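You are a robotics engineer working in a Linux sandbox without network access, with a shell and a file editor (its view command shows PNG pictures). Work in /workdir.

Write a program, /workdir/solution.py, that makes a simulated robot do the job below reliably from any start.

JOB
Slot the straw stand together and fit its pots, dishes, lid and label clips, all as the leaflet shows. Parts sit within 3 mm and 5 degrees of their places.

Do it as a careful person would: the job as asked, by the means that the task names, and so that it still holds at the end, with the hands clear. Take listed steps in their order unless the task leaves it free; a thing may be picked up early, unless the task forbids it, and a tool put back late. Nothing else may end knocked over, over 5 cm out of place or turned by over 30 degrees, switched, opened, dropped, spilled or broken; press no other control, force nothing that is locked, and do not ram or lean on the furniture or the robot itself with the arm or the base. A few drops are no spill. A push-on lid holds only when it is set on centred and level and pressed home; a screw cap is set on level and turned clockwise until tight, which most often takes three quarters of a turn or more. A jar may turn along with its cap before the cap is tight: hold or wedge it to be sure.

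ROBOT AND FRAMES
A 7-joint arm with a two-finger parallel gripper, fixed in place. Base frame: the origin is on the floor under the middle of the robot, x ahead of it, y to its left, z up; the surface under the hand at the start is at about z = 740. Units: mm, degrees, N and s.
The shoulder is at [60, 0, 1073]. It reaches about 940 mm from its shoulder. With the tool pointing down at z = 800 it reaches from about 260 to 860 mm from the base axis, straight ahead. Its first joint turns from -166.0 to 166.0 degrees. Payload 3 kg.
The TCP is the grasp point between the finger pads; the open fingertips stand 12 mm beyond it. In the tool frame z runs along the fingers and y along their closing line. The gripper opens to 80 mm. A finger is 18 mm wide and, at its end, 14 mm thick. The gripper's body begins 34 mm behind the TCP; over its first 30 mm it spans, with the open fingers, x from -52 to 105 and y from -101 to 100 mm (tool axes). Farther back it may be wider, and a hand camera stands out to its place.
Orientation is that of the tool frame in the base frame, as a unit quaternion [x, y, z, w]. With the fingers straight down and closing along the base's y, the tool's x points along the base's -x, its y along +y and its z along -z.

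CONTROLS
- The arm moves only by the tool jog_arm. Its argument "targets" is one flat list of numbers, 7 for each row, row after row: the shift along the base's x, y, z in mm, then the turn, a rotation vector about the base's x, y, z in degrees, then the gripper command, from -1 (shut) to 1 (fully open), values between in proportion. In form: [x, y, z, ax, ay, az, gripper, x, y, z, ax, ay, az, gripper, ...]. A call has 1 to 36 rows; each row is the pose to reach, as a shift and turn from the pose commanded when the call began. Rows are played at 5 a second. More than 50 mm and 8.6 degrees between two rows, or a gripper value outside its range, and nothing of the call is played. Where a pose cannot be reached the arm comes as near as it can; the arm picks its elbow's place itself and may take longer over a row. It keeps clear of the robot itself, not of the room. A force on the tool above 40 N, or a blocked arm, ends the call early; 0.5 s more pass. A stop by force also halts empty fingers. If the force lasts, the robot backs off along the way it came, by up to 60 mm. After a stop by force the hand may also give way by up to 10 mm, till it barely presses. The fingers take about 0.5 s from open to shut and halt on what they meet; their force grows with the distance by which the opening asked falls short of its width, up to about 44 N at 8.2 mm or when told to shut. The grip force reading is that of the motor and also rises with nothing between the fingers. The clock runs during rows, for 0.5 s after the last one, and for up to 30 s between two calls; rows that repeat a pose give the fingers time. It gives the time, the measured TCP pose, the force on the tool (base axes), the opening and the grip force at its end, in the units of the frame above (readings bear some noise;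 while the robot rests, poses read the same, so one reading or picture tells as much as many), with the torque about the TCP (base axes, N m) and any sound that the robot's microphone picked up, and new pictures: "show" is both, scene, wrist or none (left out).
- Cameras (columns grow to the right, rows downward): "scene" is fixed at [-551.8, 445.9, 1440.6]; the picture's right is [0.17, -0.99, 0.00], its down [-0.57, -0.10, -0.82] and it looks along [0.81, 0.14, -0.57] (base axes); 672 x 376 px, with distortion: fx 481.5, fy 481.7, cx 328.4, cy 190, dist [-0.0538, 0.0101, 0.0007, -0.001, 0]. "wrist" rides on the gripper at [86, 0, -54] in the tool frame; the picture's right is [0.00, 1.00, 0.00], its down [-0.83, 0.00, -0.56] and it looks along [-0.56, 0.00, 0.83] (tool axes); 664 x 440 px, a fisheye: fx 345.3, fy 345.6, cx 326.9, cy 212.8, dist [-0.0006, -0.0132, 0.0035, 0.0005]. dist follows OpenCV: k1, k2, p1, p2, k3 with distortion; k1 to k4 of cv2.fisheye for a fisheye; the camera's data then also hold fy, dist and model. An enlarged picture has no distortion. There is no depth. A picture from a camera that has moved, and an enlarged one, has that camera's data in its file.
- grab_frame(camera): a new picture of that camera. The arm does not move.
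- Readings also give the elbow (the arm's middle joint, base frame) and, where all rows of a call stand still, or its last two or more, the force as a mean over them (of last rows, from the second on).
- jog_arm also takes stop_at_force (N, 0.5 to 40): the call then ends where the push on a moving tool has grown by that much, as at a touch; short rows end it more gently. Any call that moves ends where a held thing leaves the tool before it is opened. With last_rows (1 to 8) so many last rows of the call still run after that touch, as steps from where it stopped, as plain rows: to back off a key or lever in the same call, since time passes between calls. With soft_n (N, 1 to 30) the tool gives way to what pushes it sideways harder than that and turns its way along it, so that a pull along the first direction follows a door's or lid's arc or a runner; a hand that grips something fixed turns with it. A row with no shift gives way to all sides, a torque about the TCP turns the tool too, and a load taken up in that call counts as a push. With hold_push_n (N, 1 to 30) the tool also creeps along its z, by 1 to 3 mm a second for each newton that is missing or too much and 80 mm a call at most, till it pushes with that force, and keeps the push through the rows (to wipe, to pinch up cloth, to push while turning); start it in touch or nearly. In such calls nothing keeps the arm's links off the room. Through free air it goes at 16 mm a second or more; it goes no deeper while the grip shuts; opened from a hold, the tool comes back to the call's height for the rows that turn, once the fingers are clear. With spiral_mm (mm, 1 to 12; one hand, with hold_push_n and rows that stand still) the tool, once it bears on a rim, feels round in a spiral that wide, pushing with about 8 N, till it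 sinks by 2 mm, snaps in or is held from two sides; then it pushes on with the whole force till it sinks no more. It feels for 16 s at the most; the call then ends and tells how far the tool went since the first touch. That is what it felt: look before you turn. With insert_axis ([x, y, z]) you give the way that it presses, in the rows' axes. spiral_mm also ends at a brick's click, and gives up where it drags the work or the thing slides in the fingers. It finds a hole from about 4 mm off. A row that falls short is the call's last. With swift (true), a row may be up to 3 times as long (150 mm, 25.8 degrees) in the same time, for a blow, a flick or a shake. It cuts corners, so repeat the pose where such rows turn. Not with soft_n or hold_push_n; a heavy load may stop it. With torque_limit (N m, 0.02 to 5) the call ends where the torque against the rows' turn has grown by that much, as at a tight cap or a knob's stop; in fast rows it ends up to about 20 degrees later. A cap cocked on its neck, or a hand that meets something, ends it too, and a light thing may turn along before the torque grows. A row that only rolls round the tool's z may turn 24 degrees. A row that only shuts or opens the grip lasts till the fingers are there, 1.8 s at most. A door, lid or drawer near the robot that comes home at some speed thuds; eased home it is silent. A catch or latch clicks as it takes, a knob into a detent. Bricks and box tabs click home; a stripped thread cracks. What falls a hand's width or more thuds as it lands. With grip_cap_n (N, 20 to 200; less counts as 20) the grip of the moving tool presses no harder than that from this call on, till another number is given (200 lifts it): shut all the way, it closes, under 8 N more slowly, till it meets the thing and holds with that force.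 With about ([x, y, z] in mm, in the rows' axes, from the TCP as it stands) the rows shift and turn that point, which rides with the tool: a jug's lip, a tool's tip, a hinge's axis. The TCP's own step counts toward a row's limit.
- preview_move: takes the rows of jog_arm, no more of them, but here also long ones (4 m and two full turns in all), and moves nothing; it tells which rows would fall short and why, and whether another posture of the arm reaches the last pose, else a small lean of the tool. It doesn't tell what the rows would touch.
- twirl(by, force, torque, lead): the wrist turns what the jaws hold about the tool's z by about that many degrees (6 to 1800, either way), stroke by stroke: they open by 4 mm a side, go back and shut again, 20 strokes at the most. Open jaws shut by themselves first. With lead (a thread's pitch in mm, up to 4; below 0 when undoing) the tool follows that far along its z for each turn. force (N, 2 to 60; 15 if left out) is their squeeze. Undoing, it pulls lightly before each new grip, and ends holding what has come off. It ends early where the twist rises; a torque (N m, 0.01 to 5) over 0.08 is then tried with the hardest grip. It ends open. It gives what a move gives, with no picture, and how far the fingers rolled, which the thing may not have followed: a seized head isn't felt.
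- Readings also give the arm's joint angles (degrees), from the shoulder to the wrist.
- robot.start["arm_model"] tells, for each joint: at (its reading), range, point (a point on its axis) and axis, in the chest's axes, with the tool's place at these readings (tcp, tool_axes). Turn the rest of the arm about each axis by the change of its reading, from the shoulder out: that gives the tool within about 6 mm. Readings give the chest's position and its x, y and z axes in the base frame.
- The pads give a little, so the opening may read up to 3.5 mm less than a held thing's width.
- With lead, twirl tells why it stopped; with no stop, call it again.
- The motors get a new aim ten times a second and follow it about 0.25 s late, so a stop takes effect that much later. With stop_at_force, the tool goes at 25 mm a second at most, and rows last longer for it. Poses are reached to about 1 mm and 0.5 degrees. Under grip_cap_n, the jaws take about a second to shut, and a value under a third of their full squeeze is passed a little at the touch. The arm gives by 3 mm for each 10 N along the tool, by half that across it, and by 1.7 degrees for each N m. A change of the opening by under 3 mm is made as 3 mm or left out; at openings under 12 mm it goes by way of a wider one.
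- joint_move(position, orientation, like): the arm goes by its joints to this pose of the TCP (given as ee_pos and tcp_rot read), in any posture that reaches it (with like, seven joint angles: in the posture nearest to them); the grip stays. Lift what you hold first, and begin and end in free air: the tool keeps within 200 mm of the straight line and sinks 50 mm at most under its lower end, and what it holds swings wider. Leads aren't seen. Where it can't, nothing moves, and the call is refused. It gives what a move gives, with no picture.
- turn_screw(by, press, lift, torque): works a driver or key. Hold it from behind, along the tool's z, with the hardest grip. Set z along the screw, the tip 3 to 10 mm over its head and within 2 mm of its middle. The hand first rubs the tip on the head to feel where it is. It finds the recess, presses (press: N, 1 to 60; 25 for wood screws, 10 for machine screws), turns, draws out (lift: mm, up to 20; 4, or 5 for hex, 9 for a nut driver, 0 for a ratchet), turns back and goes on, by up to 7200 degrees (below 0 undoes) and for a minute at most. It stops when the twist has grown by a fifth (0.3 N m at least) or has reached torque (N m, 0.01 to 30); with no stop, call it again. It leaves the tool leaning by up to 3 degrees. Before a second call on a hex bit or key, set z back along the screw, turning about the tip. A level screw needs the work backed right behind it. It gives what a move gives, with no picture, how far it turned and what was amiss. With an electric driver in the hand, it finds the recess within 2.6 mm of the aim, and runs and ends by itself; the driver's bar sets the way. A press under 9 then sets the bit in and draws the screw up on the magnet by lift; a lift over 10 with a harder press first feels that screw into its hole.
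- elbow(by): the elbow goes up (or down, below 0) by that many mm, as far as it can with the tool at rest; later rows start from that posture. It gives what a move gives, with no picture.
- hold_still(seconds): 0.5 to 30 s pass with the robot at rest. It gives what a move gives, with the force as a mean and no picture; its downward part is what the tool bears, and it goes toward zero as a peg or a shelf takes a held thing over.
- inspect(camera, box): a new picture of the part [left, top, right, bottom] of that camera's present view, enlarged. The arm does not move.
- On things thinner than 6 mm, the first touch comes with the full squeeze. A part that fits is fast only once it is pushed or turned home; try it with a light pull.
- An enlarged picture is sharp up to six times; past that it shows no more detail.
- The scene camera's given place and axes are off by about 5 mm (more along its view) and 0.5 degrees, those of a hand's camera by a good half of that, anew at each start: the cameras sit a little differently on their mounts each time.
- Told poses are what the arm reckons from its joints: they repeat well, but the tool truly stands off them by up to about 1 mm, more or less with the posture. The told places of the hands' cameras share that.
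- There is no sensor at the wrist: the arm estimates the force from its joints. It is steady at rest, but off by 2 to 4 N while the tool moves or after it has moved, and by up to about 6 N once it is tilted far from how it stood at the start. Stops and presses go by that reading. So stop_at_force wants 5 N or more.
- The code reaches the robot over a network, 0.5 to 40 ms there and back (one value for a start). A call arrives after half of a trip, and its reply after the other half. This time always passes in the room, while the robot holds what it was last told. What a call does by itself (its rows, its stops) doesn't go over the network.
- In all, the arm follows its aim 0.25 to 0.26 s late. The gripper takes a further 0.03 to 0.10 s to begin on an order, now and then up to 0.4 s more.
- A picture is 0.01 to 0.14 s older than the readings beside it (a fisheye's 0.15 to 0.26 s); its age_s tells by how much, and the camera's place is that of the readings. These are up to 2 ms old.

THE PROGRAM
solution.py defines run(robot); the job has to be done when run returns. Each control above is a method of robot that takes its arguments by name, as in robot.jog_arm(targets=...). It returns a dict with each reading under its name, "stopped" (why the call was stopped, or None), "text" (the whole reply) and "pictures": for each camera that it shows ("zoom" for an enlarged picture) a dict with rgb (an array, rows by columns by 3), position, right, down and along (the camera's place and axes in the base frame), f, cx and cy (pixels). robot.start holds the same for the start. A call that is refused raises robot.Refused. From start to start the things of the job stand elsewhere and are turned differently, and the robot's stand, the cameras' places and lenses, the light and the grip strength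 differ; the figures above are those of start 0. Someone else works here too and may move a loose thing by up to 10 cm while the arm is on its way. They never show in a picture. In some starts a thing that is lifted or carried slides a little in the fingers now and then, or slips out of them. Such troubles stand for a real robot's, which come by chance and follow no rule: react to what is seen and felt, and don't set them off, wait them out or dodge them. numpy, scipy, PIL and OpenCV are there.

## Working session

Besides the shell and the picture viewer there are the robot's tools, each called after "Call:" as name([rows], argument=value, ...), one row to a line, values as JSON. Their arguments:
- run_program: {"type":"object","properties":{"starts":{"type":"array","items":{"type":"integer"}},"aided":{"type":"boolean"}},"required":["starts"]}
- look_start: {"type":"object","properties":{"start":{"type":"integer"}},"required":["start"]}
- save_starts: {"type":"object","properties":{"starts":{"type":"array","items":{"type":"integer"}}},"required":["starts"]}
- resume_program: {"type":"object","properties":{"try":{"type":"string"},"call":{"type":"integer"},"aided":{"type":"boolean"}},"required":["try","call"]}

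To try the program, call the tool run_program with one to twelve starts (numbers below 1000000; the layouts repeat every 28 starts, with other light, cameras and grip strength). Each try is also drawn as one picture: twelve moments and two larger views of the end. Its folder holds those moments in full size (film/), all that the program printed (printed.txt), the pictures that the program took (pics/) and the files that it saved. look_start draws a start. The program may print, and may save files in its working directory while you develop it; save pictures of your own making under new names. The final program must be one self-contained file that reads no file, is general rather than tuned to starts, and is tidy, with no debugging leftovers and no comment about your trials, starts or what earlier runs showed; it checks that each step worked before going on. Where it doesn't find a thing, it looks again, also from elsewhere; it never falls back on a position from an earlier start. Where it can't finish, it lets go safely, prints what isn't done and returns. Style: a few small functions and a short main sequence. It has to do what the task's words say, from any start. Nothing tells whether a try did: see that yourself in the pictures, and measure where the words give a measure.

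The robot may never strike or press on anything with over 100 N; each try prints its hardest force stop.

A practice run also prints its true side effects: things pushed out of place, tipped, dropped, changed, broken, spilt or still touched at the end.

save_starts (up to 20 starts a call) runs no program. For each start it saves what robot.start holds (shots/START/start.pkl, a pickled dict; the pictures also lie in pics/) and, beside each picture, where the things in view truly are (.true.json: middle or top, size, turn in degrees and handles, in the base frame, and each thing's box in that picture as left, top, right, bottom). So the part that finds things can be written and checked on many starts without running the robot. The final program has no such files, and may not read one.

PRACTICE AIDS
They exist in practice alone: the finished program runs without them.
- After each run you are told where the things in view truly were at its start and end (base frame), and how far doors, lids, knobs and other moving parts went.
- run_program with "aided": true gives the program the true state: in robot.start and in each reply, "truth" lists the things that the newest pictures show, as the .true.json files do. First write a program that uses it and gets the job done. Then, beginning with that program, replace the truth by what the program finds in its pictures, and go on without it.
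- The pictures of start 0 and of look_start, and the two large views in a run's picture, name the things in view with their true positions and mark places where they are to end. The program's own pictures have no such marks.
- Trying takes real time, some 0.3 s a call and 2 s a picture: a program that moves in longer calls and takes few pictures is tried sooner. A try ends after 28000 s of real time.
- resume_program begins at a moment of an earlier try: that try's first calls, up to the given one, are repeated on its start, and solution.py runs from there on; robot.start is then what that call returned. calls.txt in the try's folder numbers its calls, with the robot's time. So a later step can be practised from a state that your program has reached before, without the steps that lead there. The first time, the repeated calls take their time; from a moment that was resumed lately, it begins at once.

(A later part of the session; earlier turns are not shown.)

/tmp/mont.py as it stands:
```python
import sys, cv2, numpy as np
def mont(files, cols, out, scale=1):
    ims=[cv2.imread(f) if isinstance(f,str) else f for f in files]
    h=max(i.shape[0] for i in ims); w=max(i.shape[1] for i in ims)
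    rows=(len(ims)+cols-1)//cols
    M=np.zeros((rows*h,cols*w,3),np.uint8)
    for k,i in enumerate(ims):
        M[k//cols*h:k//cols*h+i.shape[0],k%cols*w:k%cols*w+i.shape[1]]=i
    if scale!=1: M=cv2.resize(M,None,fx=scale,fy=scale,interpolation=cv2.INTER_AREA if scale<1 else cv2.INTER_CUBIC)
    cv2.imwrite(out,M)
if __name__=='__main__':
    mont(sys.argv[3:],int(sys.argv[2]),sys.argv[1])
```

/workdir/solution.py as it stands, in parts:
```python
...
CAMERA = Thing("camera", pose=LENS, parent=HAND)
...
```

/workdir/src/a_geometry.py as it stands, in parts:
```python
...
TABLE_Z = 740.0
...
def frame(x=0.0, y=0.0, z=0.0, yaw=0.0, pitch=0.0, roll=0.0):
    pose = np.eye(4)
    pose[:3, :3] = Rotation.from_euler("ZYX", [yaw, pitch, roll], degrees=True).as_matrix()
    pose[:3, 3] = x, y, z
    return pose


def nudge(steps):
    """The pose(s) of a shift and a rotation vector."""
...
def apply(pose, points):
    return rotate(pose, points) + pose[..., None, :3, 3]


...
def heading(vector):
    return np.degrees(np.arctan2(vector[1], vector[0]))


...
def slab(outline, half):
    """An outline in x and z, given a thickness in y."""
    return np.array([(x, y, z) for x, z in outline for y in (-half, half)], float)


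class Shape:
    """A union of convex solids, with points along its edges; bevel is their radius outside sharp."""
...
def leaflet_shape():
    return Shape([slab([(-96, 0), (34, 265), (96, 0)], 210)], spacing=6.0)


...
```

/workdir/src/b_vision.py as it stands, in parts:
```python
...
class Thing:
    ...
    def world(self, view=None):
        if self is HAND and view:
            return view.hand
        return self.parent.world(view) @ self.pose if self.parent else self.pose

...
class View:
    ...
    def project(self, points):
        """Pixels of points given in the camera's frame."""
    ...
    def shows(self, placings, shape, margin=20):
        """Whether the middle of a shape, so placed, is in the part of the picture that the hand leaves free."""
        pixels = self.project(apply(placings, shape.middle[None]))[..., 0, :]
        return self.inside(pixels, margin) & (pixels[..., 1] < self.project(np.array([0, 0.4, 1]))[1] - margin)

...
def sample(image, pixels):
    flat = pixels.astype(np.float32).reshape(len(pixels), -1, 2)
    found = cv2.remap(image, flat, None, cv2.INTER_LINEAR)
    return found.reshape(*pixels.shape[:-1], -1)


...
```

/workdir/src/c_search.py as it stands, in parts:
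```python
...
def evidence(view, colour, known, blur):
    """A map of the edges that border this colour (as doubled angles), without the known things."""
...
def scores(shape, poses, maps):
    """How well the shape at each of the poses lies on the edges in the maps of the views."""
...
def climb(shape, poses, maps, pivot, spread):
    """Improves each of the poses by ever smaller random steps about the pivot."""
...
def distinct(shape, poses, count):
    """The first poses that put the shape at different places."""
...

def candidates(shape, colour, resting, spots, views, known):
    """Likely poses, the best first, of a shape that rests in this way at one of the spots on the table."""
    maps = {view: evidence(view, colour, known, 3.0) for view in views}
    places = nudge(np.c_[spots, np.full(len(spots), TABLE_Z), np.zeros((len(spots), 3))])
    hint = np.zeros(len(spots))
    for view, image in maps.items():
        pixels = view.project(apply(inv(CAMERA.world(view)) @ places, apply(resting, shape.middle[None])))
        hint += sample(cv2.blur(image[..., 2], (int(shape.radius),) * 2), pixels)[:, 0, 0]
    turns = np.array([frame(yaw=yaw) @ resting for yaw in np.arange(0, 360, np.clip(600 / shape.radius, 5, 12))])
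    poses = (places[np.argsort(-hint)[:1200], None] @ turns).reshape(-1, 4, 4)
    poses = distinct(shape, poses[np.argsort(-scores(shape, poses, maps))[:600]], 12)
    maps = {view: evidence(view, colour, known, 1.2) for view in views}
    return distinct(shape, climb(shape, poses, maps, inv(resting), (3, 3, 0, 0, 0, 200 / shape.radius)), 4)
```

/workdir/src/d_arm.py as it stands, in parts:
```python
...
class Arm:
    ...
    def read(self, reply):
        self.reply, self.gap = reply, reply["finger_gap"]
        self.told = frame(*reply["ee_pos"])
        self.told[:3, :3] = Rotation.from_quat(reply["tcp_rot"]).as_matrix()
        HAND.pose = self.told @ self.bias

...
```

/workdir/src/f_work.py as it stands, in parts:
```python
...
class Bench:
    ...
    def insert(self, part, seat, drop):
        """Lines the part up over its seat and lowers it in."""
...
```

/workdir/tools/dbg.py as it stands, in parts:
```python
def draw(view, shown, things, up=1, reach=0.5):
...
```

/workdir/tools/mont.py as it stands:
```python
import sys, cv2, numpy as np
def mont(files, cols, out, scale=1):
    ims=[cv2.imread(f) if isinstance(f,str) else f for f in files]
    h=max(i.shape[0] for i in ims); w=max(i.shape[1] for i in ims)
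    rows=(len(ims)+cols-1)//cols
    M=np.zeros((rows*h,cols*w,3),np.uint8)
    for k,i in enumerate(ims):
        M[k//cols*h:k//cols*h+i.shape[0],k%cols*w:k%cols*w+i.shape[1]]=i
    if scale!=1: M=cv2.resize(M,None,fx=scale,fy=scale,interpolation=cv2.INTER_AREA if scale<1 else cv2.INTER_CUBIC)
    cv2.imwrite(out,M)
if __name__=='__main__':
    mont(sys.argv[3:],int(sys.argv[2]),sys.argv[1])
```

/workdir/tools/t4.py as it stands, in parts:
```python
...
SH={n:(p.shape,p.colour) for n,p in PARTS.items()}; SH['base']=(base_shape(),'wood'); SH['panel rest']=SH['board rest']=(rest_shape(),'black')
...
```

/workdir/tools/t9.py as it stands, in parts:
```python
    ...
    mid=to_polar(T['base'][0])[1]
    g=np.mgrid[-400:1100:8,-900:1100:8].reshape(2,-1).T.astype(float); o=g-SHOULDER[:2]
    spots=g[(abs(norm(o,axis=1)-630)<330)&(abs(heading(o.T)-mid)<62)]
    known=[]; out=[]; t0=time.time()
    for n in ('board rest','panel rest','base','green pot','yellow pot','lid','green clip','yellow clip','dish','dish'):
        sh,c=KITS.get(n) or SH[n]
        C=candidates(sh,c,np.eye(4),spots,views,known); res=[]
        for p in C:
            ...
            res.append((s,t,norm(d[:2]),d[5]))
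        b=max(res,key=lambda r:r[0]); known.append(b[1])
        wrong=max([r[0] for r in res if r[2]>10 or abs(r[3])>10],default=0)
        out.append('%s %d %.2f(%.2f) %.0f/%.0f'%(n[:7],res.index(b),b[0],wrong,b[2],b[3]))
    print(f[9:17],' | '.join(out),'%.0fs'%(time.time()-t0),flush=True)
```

View /workdir/pics/m1.png

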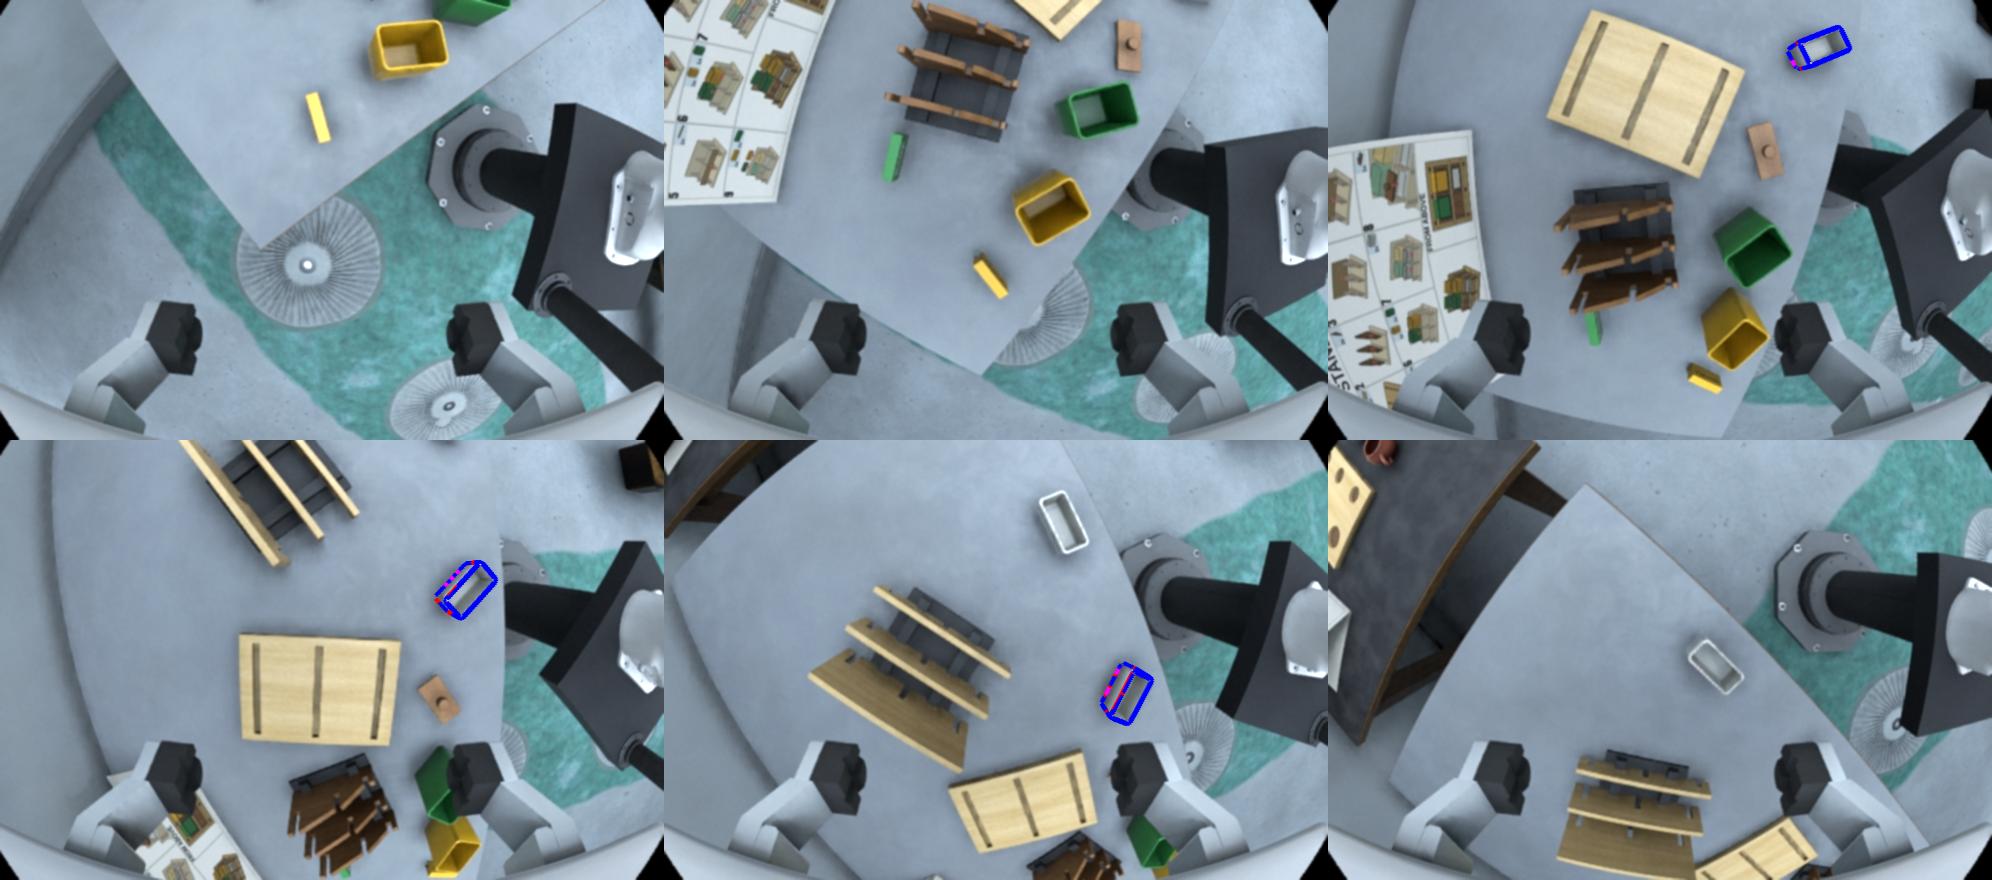

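```bash
cd /workdir && python3 - <<'EOF'
s=open('src/a_geometry.py').read()
s=s.replace("Shape([slab([(-96, 0), (34, 265), (96, 0)], 210)], spacing=6.0)","Shape([slab([(-66, 0), (-64, 0), (66, 265), (68, 265)], 210)], spacing=6.0)")
open('src/a_geometry.py','w').write(s)
s=open('src/c_search.py').read()
a=s.index('def candidates(')
s=s[:a]+'''def candidates(shape, colour, restings, spots, views, known):
    """Likely poses, the best first, of a shape that rests in one of these ways at one of the spots."""
    rough, fine = ({view: evidence(view, colour, known, blur) for view in views} for blur in (3.0, 1.2))
    places = nudge(np.c_[spots, np.full(len(spots), TABLE_Z), np.zeros((len(spots), 3))])
    hints = np.full((len(views), len(spots)), np.inf)
    for hint, (view, image) in zip(hints, rough.items()):
        placings = inv(CAMERA.world(view)) @ places @ restings[0]
        pixels = view.project(apply(placings, shape.middle[None]))
        busy = sample(cv2.blur(image[..., 2], (int(shape.radius),) * 2), pixels)[:, 0, 0]
        hint[view.shows(placings, shape)] = busy[view.shows(placings, shape)]
    places = places[np.argsort(-np.nan_to_num(hints.min(0), posinf=0))[:1200]]
    found = []
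    for resting in restings:
        turns = np.array([frame(yaw=yaw) @ resting for yaw in np.arange(0, 360, np.clip(700 / shape.radius, 6, 14))])
        poses = (places[:, None] @ turns).reshape(-1, 4, 4)
        poses = distinct(shape, poses[np.argsort(-scores(shape, poses, rough))[:1500]], 16)
        found.append(climb(shape, poses, fine, inv(resting), (4, 4, 0, 0, 0, 250 / shape.radius)))
    poses = np.vstack(found)
    poses = distinct(shape, poses[np.argsort(-scores(shape, poses, fine))], 4)
    return poses, scores(shape, poses, fine)
'''
open('src/c_search.py','w').write(s)
s=open('tools/t9.py').read()
s=s.replace("C=candidates(sh,c,np.eye(4),spots,views,known); res=[]","C,sc=candidates(sh,c,[np.eye(4)],far if n=='leaflet' else spots,views,known); res=[]")
s=s.replace("    known=[]","    far=g[(abs(norm(o,axis=1)-980)<200)&(abs(heading(o.T)-mid)<62)]; SH['leaflet']=(leaflet_shape(),'white'); T['leaflet']=[frame(454,821,740,49)@frame(-30)]\n    known=[]").replace("-400:1100:8,-900:1100:8","-500:1300:10,-900:1300:10")
s=s.replace("for n in ('board rest'","for n in ('leaflet','board rest'").replace("b=max(res,key=lambda r:r[0])","b=res[0]")
s=s.replace("out.append('%s %d %.2f(%.2f) %.0f/%.0f'%(n[:7],res.index(b),b[0],wrong,b[2],b[3]))","ws=max([x for x,r in zip(sc,res) if r[2]>14 or abs(r[3])>10],default=0); out.append('%s %.2f(%.2f) %.2f(%.2f) %.0f'%(n[:1]+n[-3:],sc[0],ws,b[0],wrong,b[2]))")
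s+="    mont([draw(v,known[:1],known) for v in views[1:3]],1,'/tmp/l%s.png'%f[14:16].strip('/'))\n"
open('tools/t9.py','w').write(s)
EOF
export OMP_NUM_THREADS=1; python3 tools/t9.py 0 > /tmp/a 2>&1 & python3 tools/t9.py 1 > /tmp/b 2>&1; wait; cat /tmp/a /tmp/b; python3 -c "
import sys,glob; sys.path.insert(0,'tools')
from mont import mont
mont(sorted(glob.glob('/tmp/l*.png')),4,'pics/m1.png',0.6)"
```

```text
start0/l llet 0.27(0.27) 0.48(0.48) 240 | best 0.65(0.55) 0.91(0.77) 2 | pest 0.50(0.32) 0.89(0.66) 3 | base 0.87(0.45) 0.91(0.51) 3 | gpot 0.65(0.21) 0.75(0.46) 2 | ypot 0.69(0.36) 0.88(0.52) 2 | llid 0.65(0.34) 0.82(0.73) 3 | glip 0.72(0.23) 0.94(0.59) 4 | ylip 0.72(0.16) 0.98(0.62) 3 | dish 0.80(0.00) 0.64(0.00) 4 | dish 0.65(0.37) 0.88(0.63) 2 23s
start14/ llet 0.20(0.20) 0.87(0.87) 118 | best 0.68(0.41) 0.83(0.64) 6 | pest 0.50(0.29) 0.82(0.64) 7 | base 0.96(0.48) 0.86(0.50) 6 | gpot 0.85(0.41) 0.68(0.50) 7 | ypot 0.71(0.29) 0.84(0.55) 7 | llid 0.67(0.33) 0.78(0.61) 6 | glip 0.73(0.21) 0.72(0.61) 7 | ylip 0.64(0.00) 0.64(0.59) 5 | dish 0.89(0.00) 0.95(0.00) 5 | dish 0.85(0.34) 0.73(0.62) 7 23s
start18/ llet 0.26(0.26) 0.95(0.95) 203 | best 0.62(0.40) 0.90(0.67) 4 | pest 0.67(0.37) 0.86(0.65) 3 | base 0.98(0.48) 1.00(0.64) 3 | gpot 0.87(0.31) 0.73(0.48) 3 | ypot 0.86(0.27) 0.82(0.58) 4 | llid 0.72(0.39) 0.80(0.66) 3 | glip 0.67(0.20) 0.97(0.52) 4 | ylip 0.61(0.00) 0.81(0.49) 3 | dish 0.96(0.00) 0.95(0.00) 4 | dish 0.92(0.28) 0.99(0.61) 3 22s
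start7/l llet 0.24(0.24) 0.87(0.87) 183 | best 0.62(0.35) 0.88(0.67) 3 | pest 0.61(0.35) 0.91(0.69) 3 | base 0.96(0.46) 0.98(0.59) 3 | gpot 0.87(0.35) 0.66(0.60) 3 | ypot 0.56(0.32) 0.99(0.47) 3 | llid 0.76(0.35) 0.86(0.73) 2 | glip 0.76(0.24) 0.98(0.70) 3 | ylip 0.61(0.24) 0.87(0.45) 2 | dish 0.79(0.00) 0.87(0.00) 3 | dish 0.70(0.00) 0.86(0.00) 4 21s
start1/l llet 0.25(0.25) 0.44(0.62) 145 | best 0.59(0.40) 0.91(0.70) 2 | pest 0.42(0.31) 0.54(0.45) 2 | base 0.81(0.41) 0.76(0.47) 2 | gpot 0.92(0.30) 0.78(0.44) 1 | ypot 0.87(0.29) 0.97(0.48) 7 | llid 0.67(0.28) 0.65(0.59) 4 | glip 0.67(0.23) 0.89(0.58) 2 | ylip 0.77(0.00) 0.62(0.00) 2 | dish 0.81(0.00) 0.79(0.00) 4 | dish 0.78(0.31) 0.99(0.72) 6 23s
start16/ llet 0.27(0.27) 0.70(0.91) 977 | best 0.60(0.40) 0.90(0.65) 3 | pest 0.59(0.34) 0.93(0.73) 3 | base 0.94(0.49) 0.92(0.54) 3 | gpot 0.88(0.26) 0.65(0.43) 2 | ypot 0.65(0.29) 0.78(0.53) 2 | llid 0.73(0.34) 0.82(0.57) 2 | glip 0.47(0.18) 1.00(0.66) 4 | ylip 0.68(0.18) 0.94(0.66) 3 | dish 0.80(0.00) 0.86(0.00) 4 | dish 0.71(0.61) 0.89(0.70) 1 23s
start2/l llet 0.29(0.26) 0.80(0.59) 5 | best 0.72(0.43) 0.84(0.59) 2 | pest 0.51(0.29) 0.88(0.63) 2 | base 0.94(0.45) 0.92(0.55) 1 | gpot 0.77(0.24) 0.75(0.46) 1 | ypot 0.87(0.28) 0.73(0.54) 3 | llid 0.74(0.32) 0.82(0.64) 1 | glip 0.73(0.19) 0.99(0.69) 3 | ylip 0.60(0.34) 0.83(0.50) 2 | dish 0.87(0.00) 0.84(0.00) 3 | dish 0.72(0.32) 0.98(0.69) 4 23s
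start9/l llet 0.32(0.32) 0.62(0.66) 701 | best 0.70(0.43) 0.87(0.87) 12 | pest 0.62(0.37) 0.83(0.83) 10 | base 0.82(0.44) 0.80(0.80) 12 | gpot 0.79(0.34) 0.69(0.55) 9 | ypot 0.94(0.31) 0.75(0.47) 8 | llid 0.73(0.32) 0.93(0.69) 9 | glip 0.65(0.24) 0.69(0.71) 10 | ylip 0.69(0.00) 1.00(0.00) 10 | dish 0.92(0.00) 0.81(0.00) 9 | dish 0.90(0.41) 0.89(0.51) 9 21s
```

View /workdir/pics/m1.png

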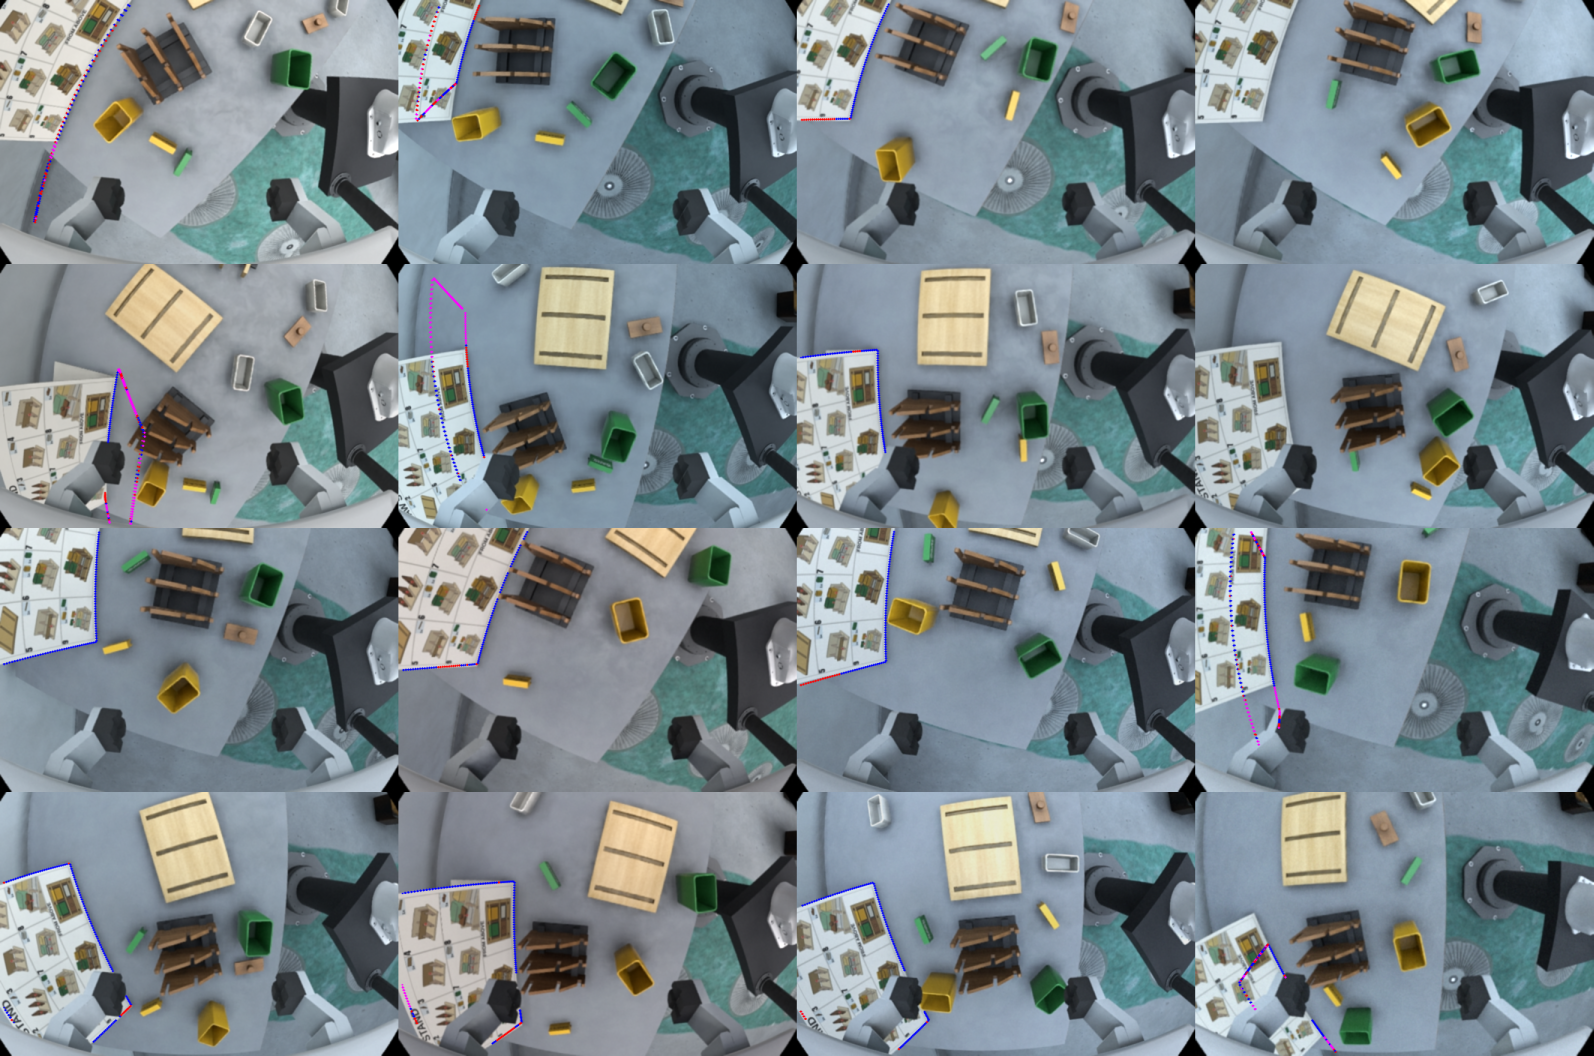

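```bash
cd /workdir && ls . src tools runs && cat src/a_geometry.py src/b_vision.py
```

```text
.:
__pycache__
pics
runs
shots
solution.py
src
start0
tools

runs:
002_start0
003_start0
004_start0
005_start0
006_start0
007_start0
007_start1
007_start14
007_start16
007_start18
007_start2
007_start7
007_start9
008_start0
009_start7
010_start3
011_start3

src:
a_geometry.py
b_vision.py
c_search.py
d_arm.py
e_plan.py
f_work.py

tools:
dbg.py
dev.py
devlib.py
e1.py
e2.py
e3.py
e4.py
layouts.py
load.py
mk.sh
mont.py
rect.py
t1.py
t10.py
t2.py
t3.py
t4.py
t5.py
t6.py
t7.py
t8.py
t9.py
x1.py
x2.py
x3.py
"""Builds the straw stand as its leaflet shows. Units: mm and degrees; poses are 4x4 matrices."""
from collections import namedtuple
from functools import lru_cache
from itertools import product

import cv2
import numpy as np
from numpy.linalg import inv, norm
from scipy.spatial import ConvexHull
from scipy.spatial.transform import Rotation

TABLE_Z = 740.0
UP = np.array([0.0, 0.0, 1.0])


class Mishap(Exception):
    """A step did not go as it should."""


# ---------------------------------------------------------------- poses and shapes

def frame(x=0.0, y=0.0, z=0.0, yaw=0.0, pitch=0.0, roll=0.0):
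    pose = np.eye(4)
    pose[:3, :3] = Rotation.from_euler("ZYX", [yaw, pitch, roll], degrees=True).as_matrix()
    pose[:3, 3] = x, y, z
    return pose


def nudge(steps):
    """The pose(s) of a shift and a rotation vector."""
    rows = np.array(steps, float).reshape(-1, 6)
    poses = np.tile(np.eye(4), (len(rows), 1, 1))
    poses[:, :3, :3] = Rotation.from_rotvec(rows[:, 3:], degrees=True).as_matrix()
    poses[:, :3, 3] = rows[:, :3]
    return poses.reshape(np.shape(steps)[:-1] + (4, 4))


def difference(start, end):
    """The shift and the rotation vector that lead from one pose to another."""
    turn = Rotation.from_matrix(end[:3, :3] @ start[:3, :3].T).as_rotvec(degrees=True)
    return np.r_[end[:3, 3] - start[:3, 3], turn]


def rotate(pose, vectors):
    return vectors @ np.swapaxes(pose[..., :3, :3], -1, -2)


def apply(pose, points):
    return rotate(pose, points) + pose[..., None, :3, 3]


def unit(vectors):
    return vectors / (norm(vectors, axis=-1, keepdims=True) + 1e-12)


def heading(vector):
    return np.degrees(np.arctan2(vector[1], vector[0]))


def box(xs, ys, zs):
    return np.array(list(product(xs, ys, zs)), float)


def slab(outline, half):
    """An outline in x and z, given a thickness in y."""
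    return np.array([(x, y, z) for x, z in outline for y in (-half, half)], float)


class Shape:
    """A union of convex solids, with points along its edges; bevel is their radius outside sharp."""

    def __init__(self, solids, bevel=0.0, sharp=(0, 0), spacing=3.0):
        self.solids, self.corners = solids, np.vstack(solids)
        self.middle = (self.corners.min(0) + self.corners.max(0)) / 2
        self.radius = norm(self.corners - self.middle, axis=1).max()
        hulls = [ConvexHull(solid) for solid in solids]
        faces = [np.unique(hull.equations.round(6), axis=0) for hull in hulls]
        self.planes = np.array([np.resize(f, (max(map(len, faces)), 4)) for f in faces])
        edges = [row for hull in hulls for row in edge_points(hull, spacing)]
        edges += [row for row in edge_points(ConvexHull(self.corners), spacing) if row[2] @ row[3] > 0.85]
        edges = np.array(edges)
        bare = np.all([self.distance(edges[:, 0] + 0.1 * edges[:, k]) > 0.04 for k in (2, 3)], 0)
        self.edges = edges[bare & (self.distance(edges[:, 0]) < 0.1)]
        self.bevel = bevel * (abs(self.edges[:, 0, :2]) >= sharp).any(1, keepdims=True)

    def seen_from(self, eye):
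        """The edge points in sight, their directions, and the way out of the outline (0 at a crease)."""
        point, along, first, second = np.swapaxes(self.edges, 0, 1)
        ray, outward = unit(point - eye), unit(first + second)
        facing = np.array([(first * ray).sum(1), (second * ray).sum(1)]) < 0
        bend = (first * second).sum(1, keepdims=True)
        outline = facing[0] != facing[1]
        keep = (outline | (facing.all(0) & (bend[:, 0] < 0.85))) & (abs((along * ray).sum(1)) < 0.97)
        keep[keep] = ~self.hides(eye, (point + 0.3 * outward)[keep])
        grazing = unit(np.cross(along, ray))
        grazing *= np.sign((grazing * outward).sum(1, keepdims=True)) * outline[:, None]
        rounding = np.where(outline[:, None], grazing, outward) - (first + second) / (1 + bend)
        return np.stack([point + self.bevel * rounding, along, grazing], 1)[keep]

    def distance(self, points):
        """About how far the points are outside the shape."""
        return (self.planes[..., :3] @ points.T + self.planes[..., 3:]).max(1).min(0)

    def hides(self, eye, points):
        """Which points lie behind the shape as seen from the eye."""
        hidden = norm(np.cross(unit(points - eye), self.middle - eye), axis=1) < self.radius
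        rays = points[hidden] - eye
        slope = self.planes[..., :3] @ rays.T + 1e-9
        crossing = -(self.planes[..., :3] @ eye + self.planes[..., 3])[..., None] / slope
        enter = np.where(slope < 0, crossing, 0).max(1)
        leave = np.where(slope > 0, crossing, 1).min(1)
        hidden[hidden] = (enter < np.minimum(leave, 1 - 1 / norm(rays, axis=1))).any(0)
        return hidden


def edge_points(hull, spacing):
    """Yields point, direction and both face normals along the edges of a convex solid."""
    for face, (corners, neighbours) in enumerate(zip(hull.simplices, hull.neighbors)):
        for k, other in enumerate(neighbours):
            first, second = hull.equations[[face, other], :3]
            start, end = hull.points[np.delete(corners, k)]
            if other > face and first @ second < 0.995:
                count = int(norm(end - start) / spacing + 0.3)
                for share in (np.arange(count) + 0.5) / max(count, 1):
                    yield start + share * (end - start), unit(end - start), first, second


def base_shape():
    lands = [[(-108, 8), (-108, 18), (-89.7, 18), (-88.3, 16), (-88.3, 8)],
             [(-79.7, 8), (-79.7, 16), (-78.3, 18), (-5.7, 18), (-4.3, 16), (-4.3, 8)]]
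    solids = [slab(land, 67.4) * (side, 1, 1) for land in lands for side in (1, -1)]
    solids += [box((-108, 108), (67.4 * side, 78 * side), (8, 18)) for side in (1, -1)]
    return Shape(solids + [box((-108, 108), (-78, 78), (0, 8))], 1.3, sharp=(100, 72))


def panel_shape():
    teeth = [[(-67, 28), (-67, 44.2), (-65.2, 46), (-60.1, 46), (-58.3, 44.2), (-58.3, 28)],
             [(-49.7, 28), (-49.7, 44.2), (-47.9, 46), (-14.1, 76), (-12.3, 74.2), (-12.3, 28)],
             [(-3.7, 43), (-3.7, 74.2), (-1.9, 76), (47.9, 100), (49.7, 98.2), (49.7, 43)],
             [(58.3, 55), (58.3, 98.2), (60.1, 100), (65.2, 100), (67, 98.2), (67, 55)]]
    steps = [box((x, 67), (-4, 4), zs) for x, zs in ((-67, (0, 28)), (-12.3, (28, 43)), (49.7, (43, 55)))]
    return Shape([slab(tooth, 4) for tooth in teeth] + steps)


def board_shape(height, slot):
    teeth = [slab([(a, slot), (a, 1.8), (a + 1.8, 0), (b - 1.8, 0), (b, 1.8), (b, slot)], 4)
             for a, b in ((-102, -88.3), (-79.7, -4.3), (4.3, 79.7), (88.3, 102))]
    return Shape(teeth + [box((-102, 102), (-4, 4), (slot, height))])


def tub_shape(width, height, radius, wall, taper, bevel):
    """An open, slightly tapered box with round corners."""
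    def ring(inset, z):
        return np.array([((37 - radius) * sx + (radius - inset) * np.cos(angle),
                          (width / 2 - radius) * sy + (radius - inset) * np.sin(angle), z)
                         for k, (sx, sy) in enumerate(((1, 1), (-1, 1), (-1, -1), (1, -1)))
                         for angle in np.radians(90 * k + np.arange(0, 91, 30))])
    rings = np.array([ring(0, height), ring(wall, height), ring(taper, 0), ring(taper + wall, 0)])
    walls = [rings[:, [k - 1, k]].reshape(-1, 3) for k in range(16)]
    return Shape(walls + [np.vstack([ring(taper + 1, z) for z in (0, 3)])], bevel)


def lid_shape():
    circle = [(np.cos(angle), np.sin(angle)) for angle in np.radians(np.arange(0, 360, 30))]
    knob = np.array([(r * c, r * s, z) for r, z in ((6, 11), (8.7, 20), (8.7, 29)) for c, s in circle])
    return Shape([box((-33, 33), (-14, 14), (0, 6)), box((-37, 37), (-18, 18), (6, 11)), knob], 0.8)


def clip_shape():
    legs = [box((-31, 31), (4.2 * side, 7.3 * side), (0, 12)) for side in (1, -1)]
    return Shape(legs + [box((-31, 31), (-7.3, 7.3), (12, 34))], 0.4)


def rest_shape():
    bars = [box((33.5 * side, 49.5 * side), ys, (8, 22)) for side in (1, -1)
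            for ys in ((-73, -56.5), (-47.5, -4.5), (4.5, 47.5), (56.5, 73))]
    return Shape(bars + [box((-65, 65), (-75, 75), (0, 8))], 0.8)


def leaflet_shape():
    return Shape([slab([(-66, 0), (-64, 0), (66, 265), (68, 265)], 210)], spacing=6.0)


@lru_cache(maxsize=None)
def hand_shape(gap, with_camera=False):
    """The gripper in the tool's frame."""
    finger = [box((-9, 9), (0, 14.5), (-6, 12)),
              np.vstack([box((-9, 9), (7, 15.5), [-6]), box((-10.5, 10.5), (17, 26), [-22])]),
              box((-10.5, 10.5), (11, 26), (-22, -34))]
    body = [box((-21, 21), (-101, 101), (-34, -115)), box((-45, 45), (-45, 45), (-90, -260)),
            box((-52, -29), (-22, 22), (-45, -82))]
    camera = [box((72, 106), (-15, 15), (-48, -85)), box((20, 90), (-6, 6), (-68, -100))]
    fingers = [(solid + (0, gap / 2, 0)) * (1, side, 1) for solid in finger for side in (1, -1)]
    return Shape(fingers + body + camera * with_camera, spacing=4.0)


# ---------------------------------------------------------------- pictures and model fitting

LENS = frame(86.2, 0, -54.1) @ frame(pitch=-34.2) @ frame(yaw=90)  # the wrist camera in the tool's frame
COLOURS = {  # a stretch of (log red/green, log green/blue), counted from the table's, and its width
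    "wood": ((0.10, 0.18), (0.23, 0.43), 0.06), "brown": ((0.20, 0.17), (0.45, 0.55), 0.06),
    "yellow": ((0.18, 0.60), (0.45, 2.60), 0.14), "green": ((-0.25, 0.15), (-1.60, 1.10), 0.16),
    "white": ((0.00, 0.02), (0.04, 0.08), 0.06), "black": ((0.00, -0.06), (0.03, 0.02), 0.08)}


class Thing:
    """A shape with a pose, which is relative to its parent: another thing, or the room."""

    def __init__(self, name, shape=None, colour=None, pose=None, parent=None):
        self.name, self.shape, self.colour, self.pose, self.parent = name, shape, colour, pose, parent

    def world(self, view=None):
        if self is HAND and view:
            return view.hand
        return self.parent.world(view) @ self.pose if self.parent else self.pose

    def attach(self, parent):
        self.pose, self.parent = inv(parent.world()) @ self.world() if parent else self.world(), parent

    def rides_on(self, other):
        return self is other or bool(self.parent and self.parent.rides_on(other))


HAND = Thing("hand", pose=np.eye(4))
CAMERA = Thing("camera", pose=LENS, parent=HAND)


class View:
    """A picture of the wrist camera, with the hand's pose and shape at that moment."""
    cast = np.zeros(2)

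    def __init__(self, picture, gap):
        told = np.eye(4)
        told[:3] = np.array([picture[key] for key in ("right", "down", "along", "position")]).T
        self.hand, self.fingers = told @ inv(LENS), hand_shape(round(gap))
        self.focal = np.array([picture["f"], picture.get("fy", picture["f"])])
        self.centre = np.array([picture["cx"], picture["cy"]])
        self.fisheye = picture["dist"] if picture.get("model") == "fisheye" else None
        self.rgb = cv2.GaussianBlur(picture["rgb"].astype(np.float32), (0, 0), 0.8)

    def project(self, points):
        """Pixels of points given in the camera's frame."""
        if self.fisheye is None:
            return self.centre + self.focal * points[..., :2] / np.maximum(points[..., 2:], 1e-3)
        side = np.hypot(points[..., :1], points[..., 1:2]) + 1e-9
        angle = np.arctan2(side, points[..., 2:])
        bent = angle * np.polyval([*self.fisheye[::-1], 1], angle ** 2)
        return self.centre + self.focal * points[..., :2] * bent / side

    def placing(self, thing):
        """The thing's pose in the camera's frame."""
        return inv(CAMERA.world(self)) @ thing.world(self)

    def inside(self, pixels, margin=3):
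        height, width = self.rgb.shape[:2]
        return (pixels >= margin).all(-1) & (pixels < (width - margin, height - margin)).all(-1)

    def shows(self, placings, shape, margin=20):
        """Whether the middle of a shape, so placed, is in the part of the picture that the hand leaves free."""
        pixels = self.project(apply(placings, shape.middle[None]))[..., 0, :]
        return self.inside(pixels, margin) & (pixels[..., 1] < self.project(np.array([0, 0.4, 1]))[1] - margin)

    def hidden(self, points, things):
        """Which points, given in the camera's frame, lie behind the hand or one of the things."""
        hidden = np.zeros(len(points), bool)
        for shape, thing in [(self.fingers, HAND)] + [(t.shape, t) for t in things]:
            back = inv(self.placing(thing))
            hidden |= shape.hides(back[:3, 3], apply(back, points))
        return hidden


def sample(image, pixels):
    flat = pixels.astype(np.float32).reshape(len(pixels), -1, 2)
    found = cv2.remap(image, flat, None, cv2.INTER_LINEAR)
    return found.reshape(*pixels.shape[:-1], -1)


def chroma(rgb):
    return -np.diff(np.log(rgb + 3))


def likeness(rgb, colour):
    """From 0 to 1, how much the pixels are of this colour."""
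    start, end, width = COLOURS[colour]
    offset, stretch = chroma(rgb) - View.cast - start, np.subtract(end, start)
    offset -= np.clip(offset @ stretch / (stretch @ stretch), 0, 1)[..., None] * stretch
    return 1 / (1 + (norm(offset, axis=-1) / width) ** 4)


def visible_edges(view, thing, things):
    """The thing's edges that the view should show, in the thing's frame."""
    placing = view.placing(thing)
    edges = thing.shape.seen_from(inv(placing)[:3, 3])
    edges = edges[view.inside(view.project(apply(placing, edges[:, 0])), 6)]
    return edges[~view.hidden(apply(placing, edges[:, 0] + edges[:, 2] / 2), [t for t in things if t is not thing])]


Match = namedtuple("Match", "view thing points pixels normals scale found outline")


def match_edges(view, thing, edges, reach):
    """Finds the picture's edge next to each model point, within about reach mm."""
    placing = view.placing(thing)
    seen, along, out = apply(placing, edges[:, 0]), rotate(placing, edges[:, 1]), rotate(placing, edges[:, 2])
    outline = out.any(1)
    pixels = view.project(seen)
    tangents = unit(view.project(seen + along) - pixels)
    across = view.project(seen + np.where(outline[:, None], out, unit(np.cross(seen, along)))) - pixels
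    scale = (across * tangents[:, ::-1] * (1, -1)).sum(1)
    normals, scale = tangents[:, ::-1] * (1, -1) * np.sign(scale)[:, None], abs(scale)
    width = np.clip(reach * scale, 1.5, 25)[:, None]
    steps = np.arange(-int(2 * width.max()) - 3, int(2 * width.max()) + 4)
    lines = pixels[:, None] + steps[:, None] * normals[:, None]
    profile = np.mean([sample(view.rgb, lines + k * tangents[:, None]) for k in (-2, 0, 2)], 0)
    slope = norm(np.gradient(profile, axis=1), axis=2) / (profile.mean((1, 2))[:, None] + 25)
    left, here, right = slope[:, 2:-4], slope[:, 3:-3], slope[:, 4:-2]
    steps, alike = steps[3:-3], likeness(profile, thing.colour)
    merit = (here >= left) * (here > right) * (here > 0.012) * np.sqrt(here) * np.exp(-0.5 * (steps / width) ** 2)
    merit *= np.where(outline[:, None], 0.15 + np.maximum(alike[:, :-6], alike[:, 1:-5]), reach < 1)
    best = np.arange(len(edges)), merit.argmax(1)
    offset = steps[best[1]] + 0.5 * (left - right)[best] / np.minimum((left - 2 * here + right)[best], -1e-9)
    found = merit[best] > 0.02
    return Match(view, thing, edges[:, 0], pixels + (offset * found)[:, None] * normals, normals, scale, found, outline)


def misses(match):
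    """How far, in mm, each model point is from its edge in the picture."""
    pixels = match.view.project(apply(match.view.placing(match.thing), match.points))
    return ((pixels - match.pixels) * match.normals).sum(1) / match.scale


def fit(shown, freedom, views, things, reaches=(3, 2, 1.2, 0.8, 0.5, 0.4)):
    """Adjusts poses until the edges of the shown things lie on those in the views.

    freedom maps a thing to (pivot, spread): it may shift and turn about the pivot, a frame of
    its own, by about spread. Returns the share of the expected outline that was seen."""
    starts = {thing: thing.pose for thing in freedom}

    def place(steps):
        for (thing, (pivot, spread)), step in zip(freedom.items(), steps.reshape(-1, 6)):
            thing.pose = starts[thing] @ pivot @ nudge(step * spread) @ inv(pivot)

    def residuals(steps):
        place(steps)
        return np.concatenate([misses(match) for match in matches])

    steps = np.zeros(6 * len(freedom))
    for turn, reach in enumerate(reaches):
        if turn % 2 == 0:
            edges = [(view, thing, visible_edges(view, thing, things)) for view in views for thing in shown]
        matches = [match_edges(*edge, reach) for edge in edges if len(edge[2])]
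        if not matches:
            return 0.0
        scale, found, outline = np.hstack([match[-3:] for match in matches])
        noise = np.hypot(0.15, 0.4 / scale)
        miss = residuals(steps)
        slopes = np.array([residuals(steps + 0.01 * axis) - miss for axis in np.eye(len(steps))]).T / 0.01
        change = np.zeros_like(steps)
        for _ in range(6):
            left = (miss + slopes @ change) / np.maximum(0.6 * reach, 1.5 * noise)
            weighted = slopes.T * found * (0.4 + 0.6 * outline) / (3 * noise * (1 + left ** 2)) ** 2
            change = -np.linalg.solve(weighted @ slopes + np.eye(len(steps)), weighted @ miss + steps)
        steps = steps + change
        miss = residuals(steps)
    return float((found * outline * (abs(miss) < 3 * noise)).sum() / max(outline.sum(), 20))
```

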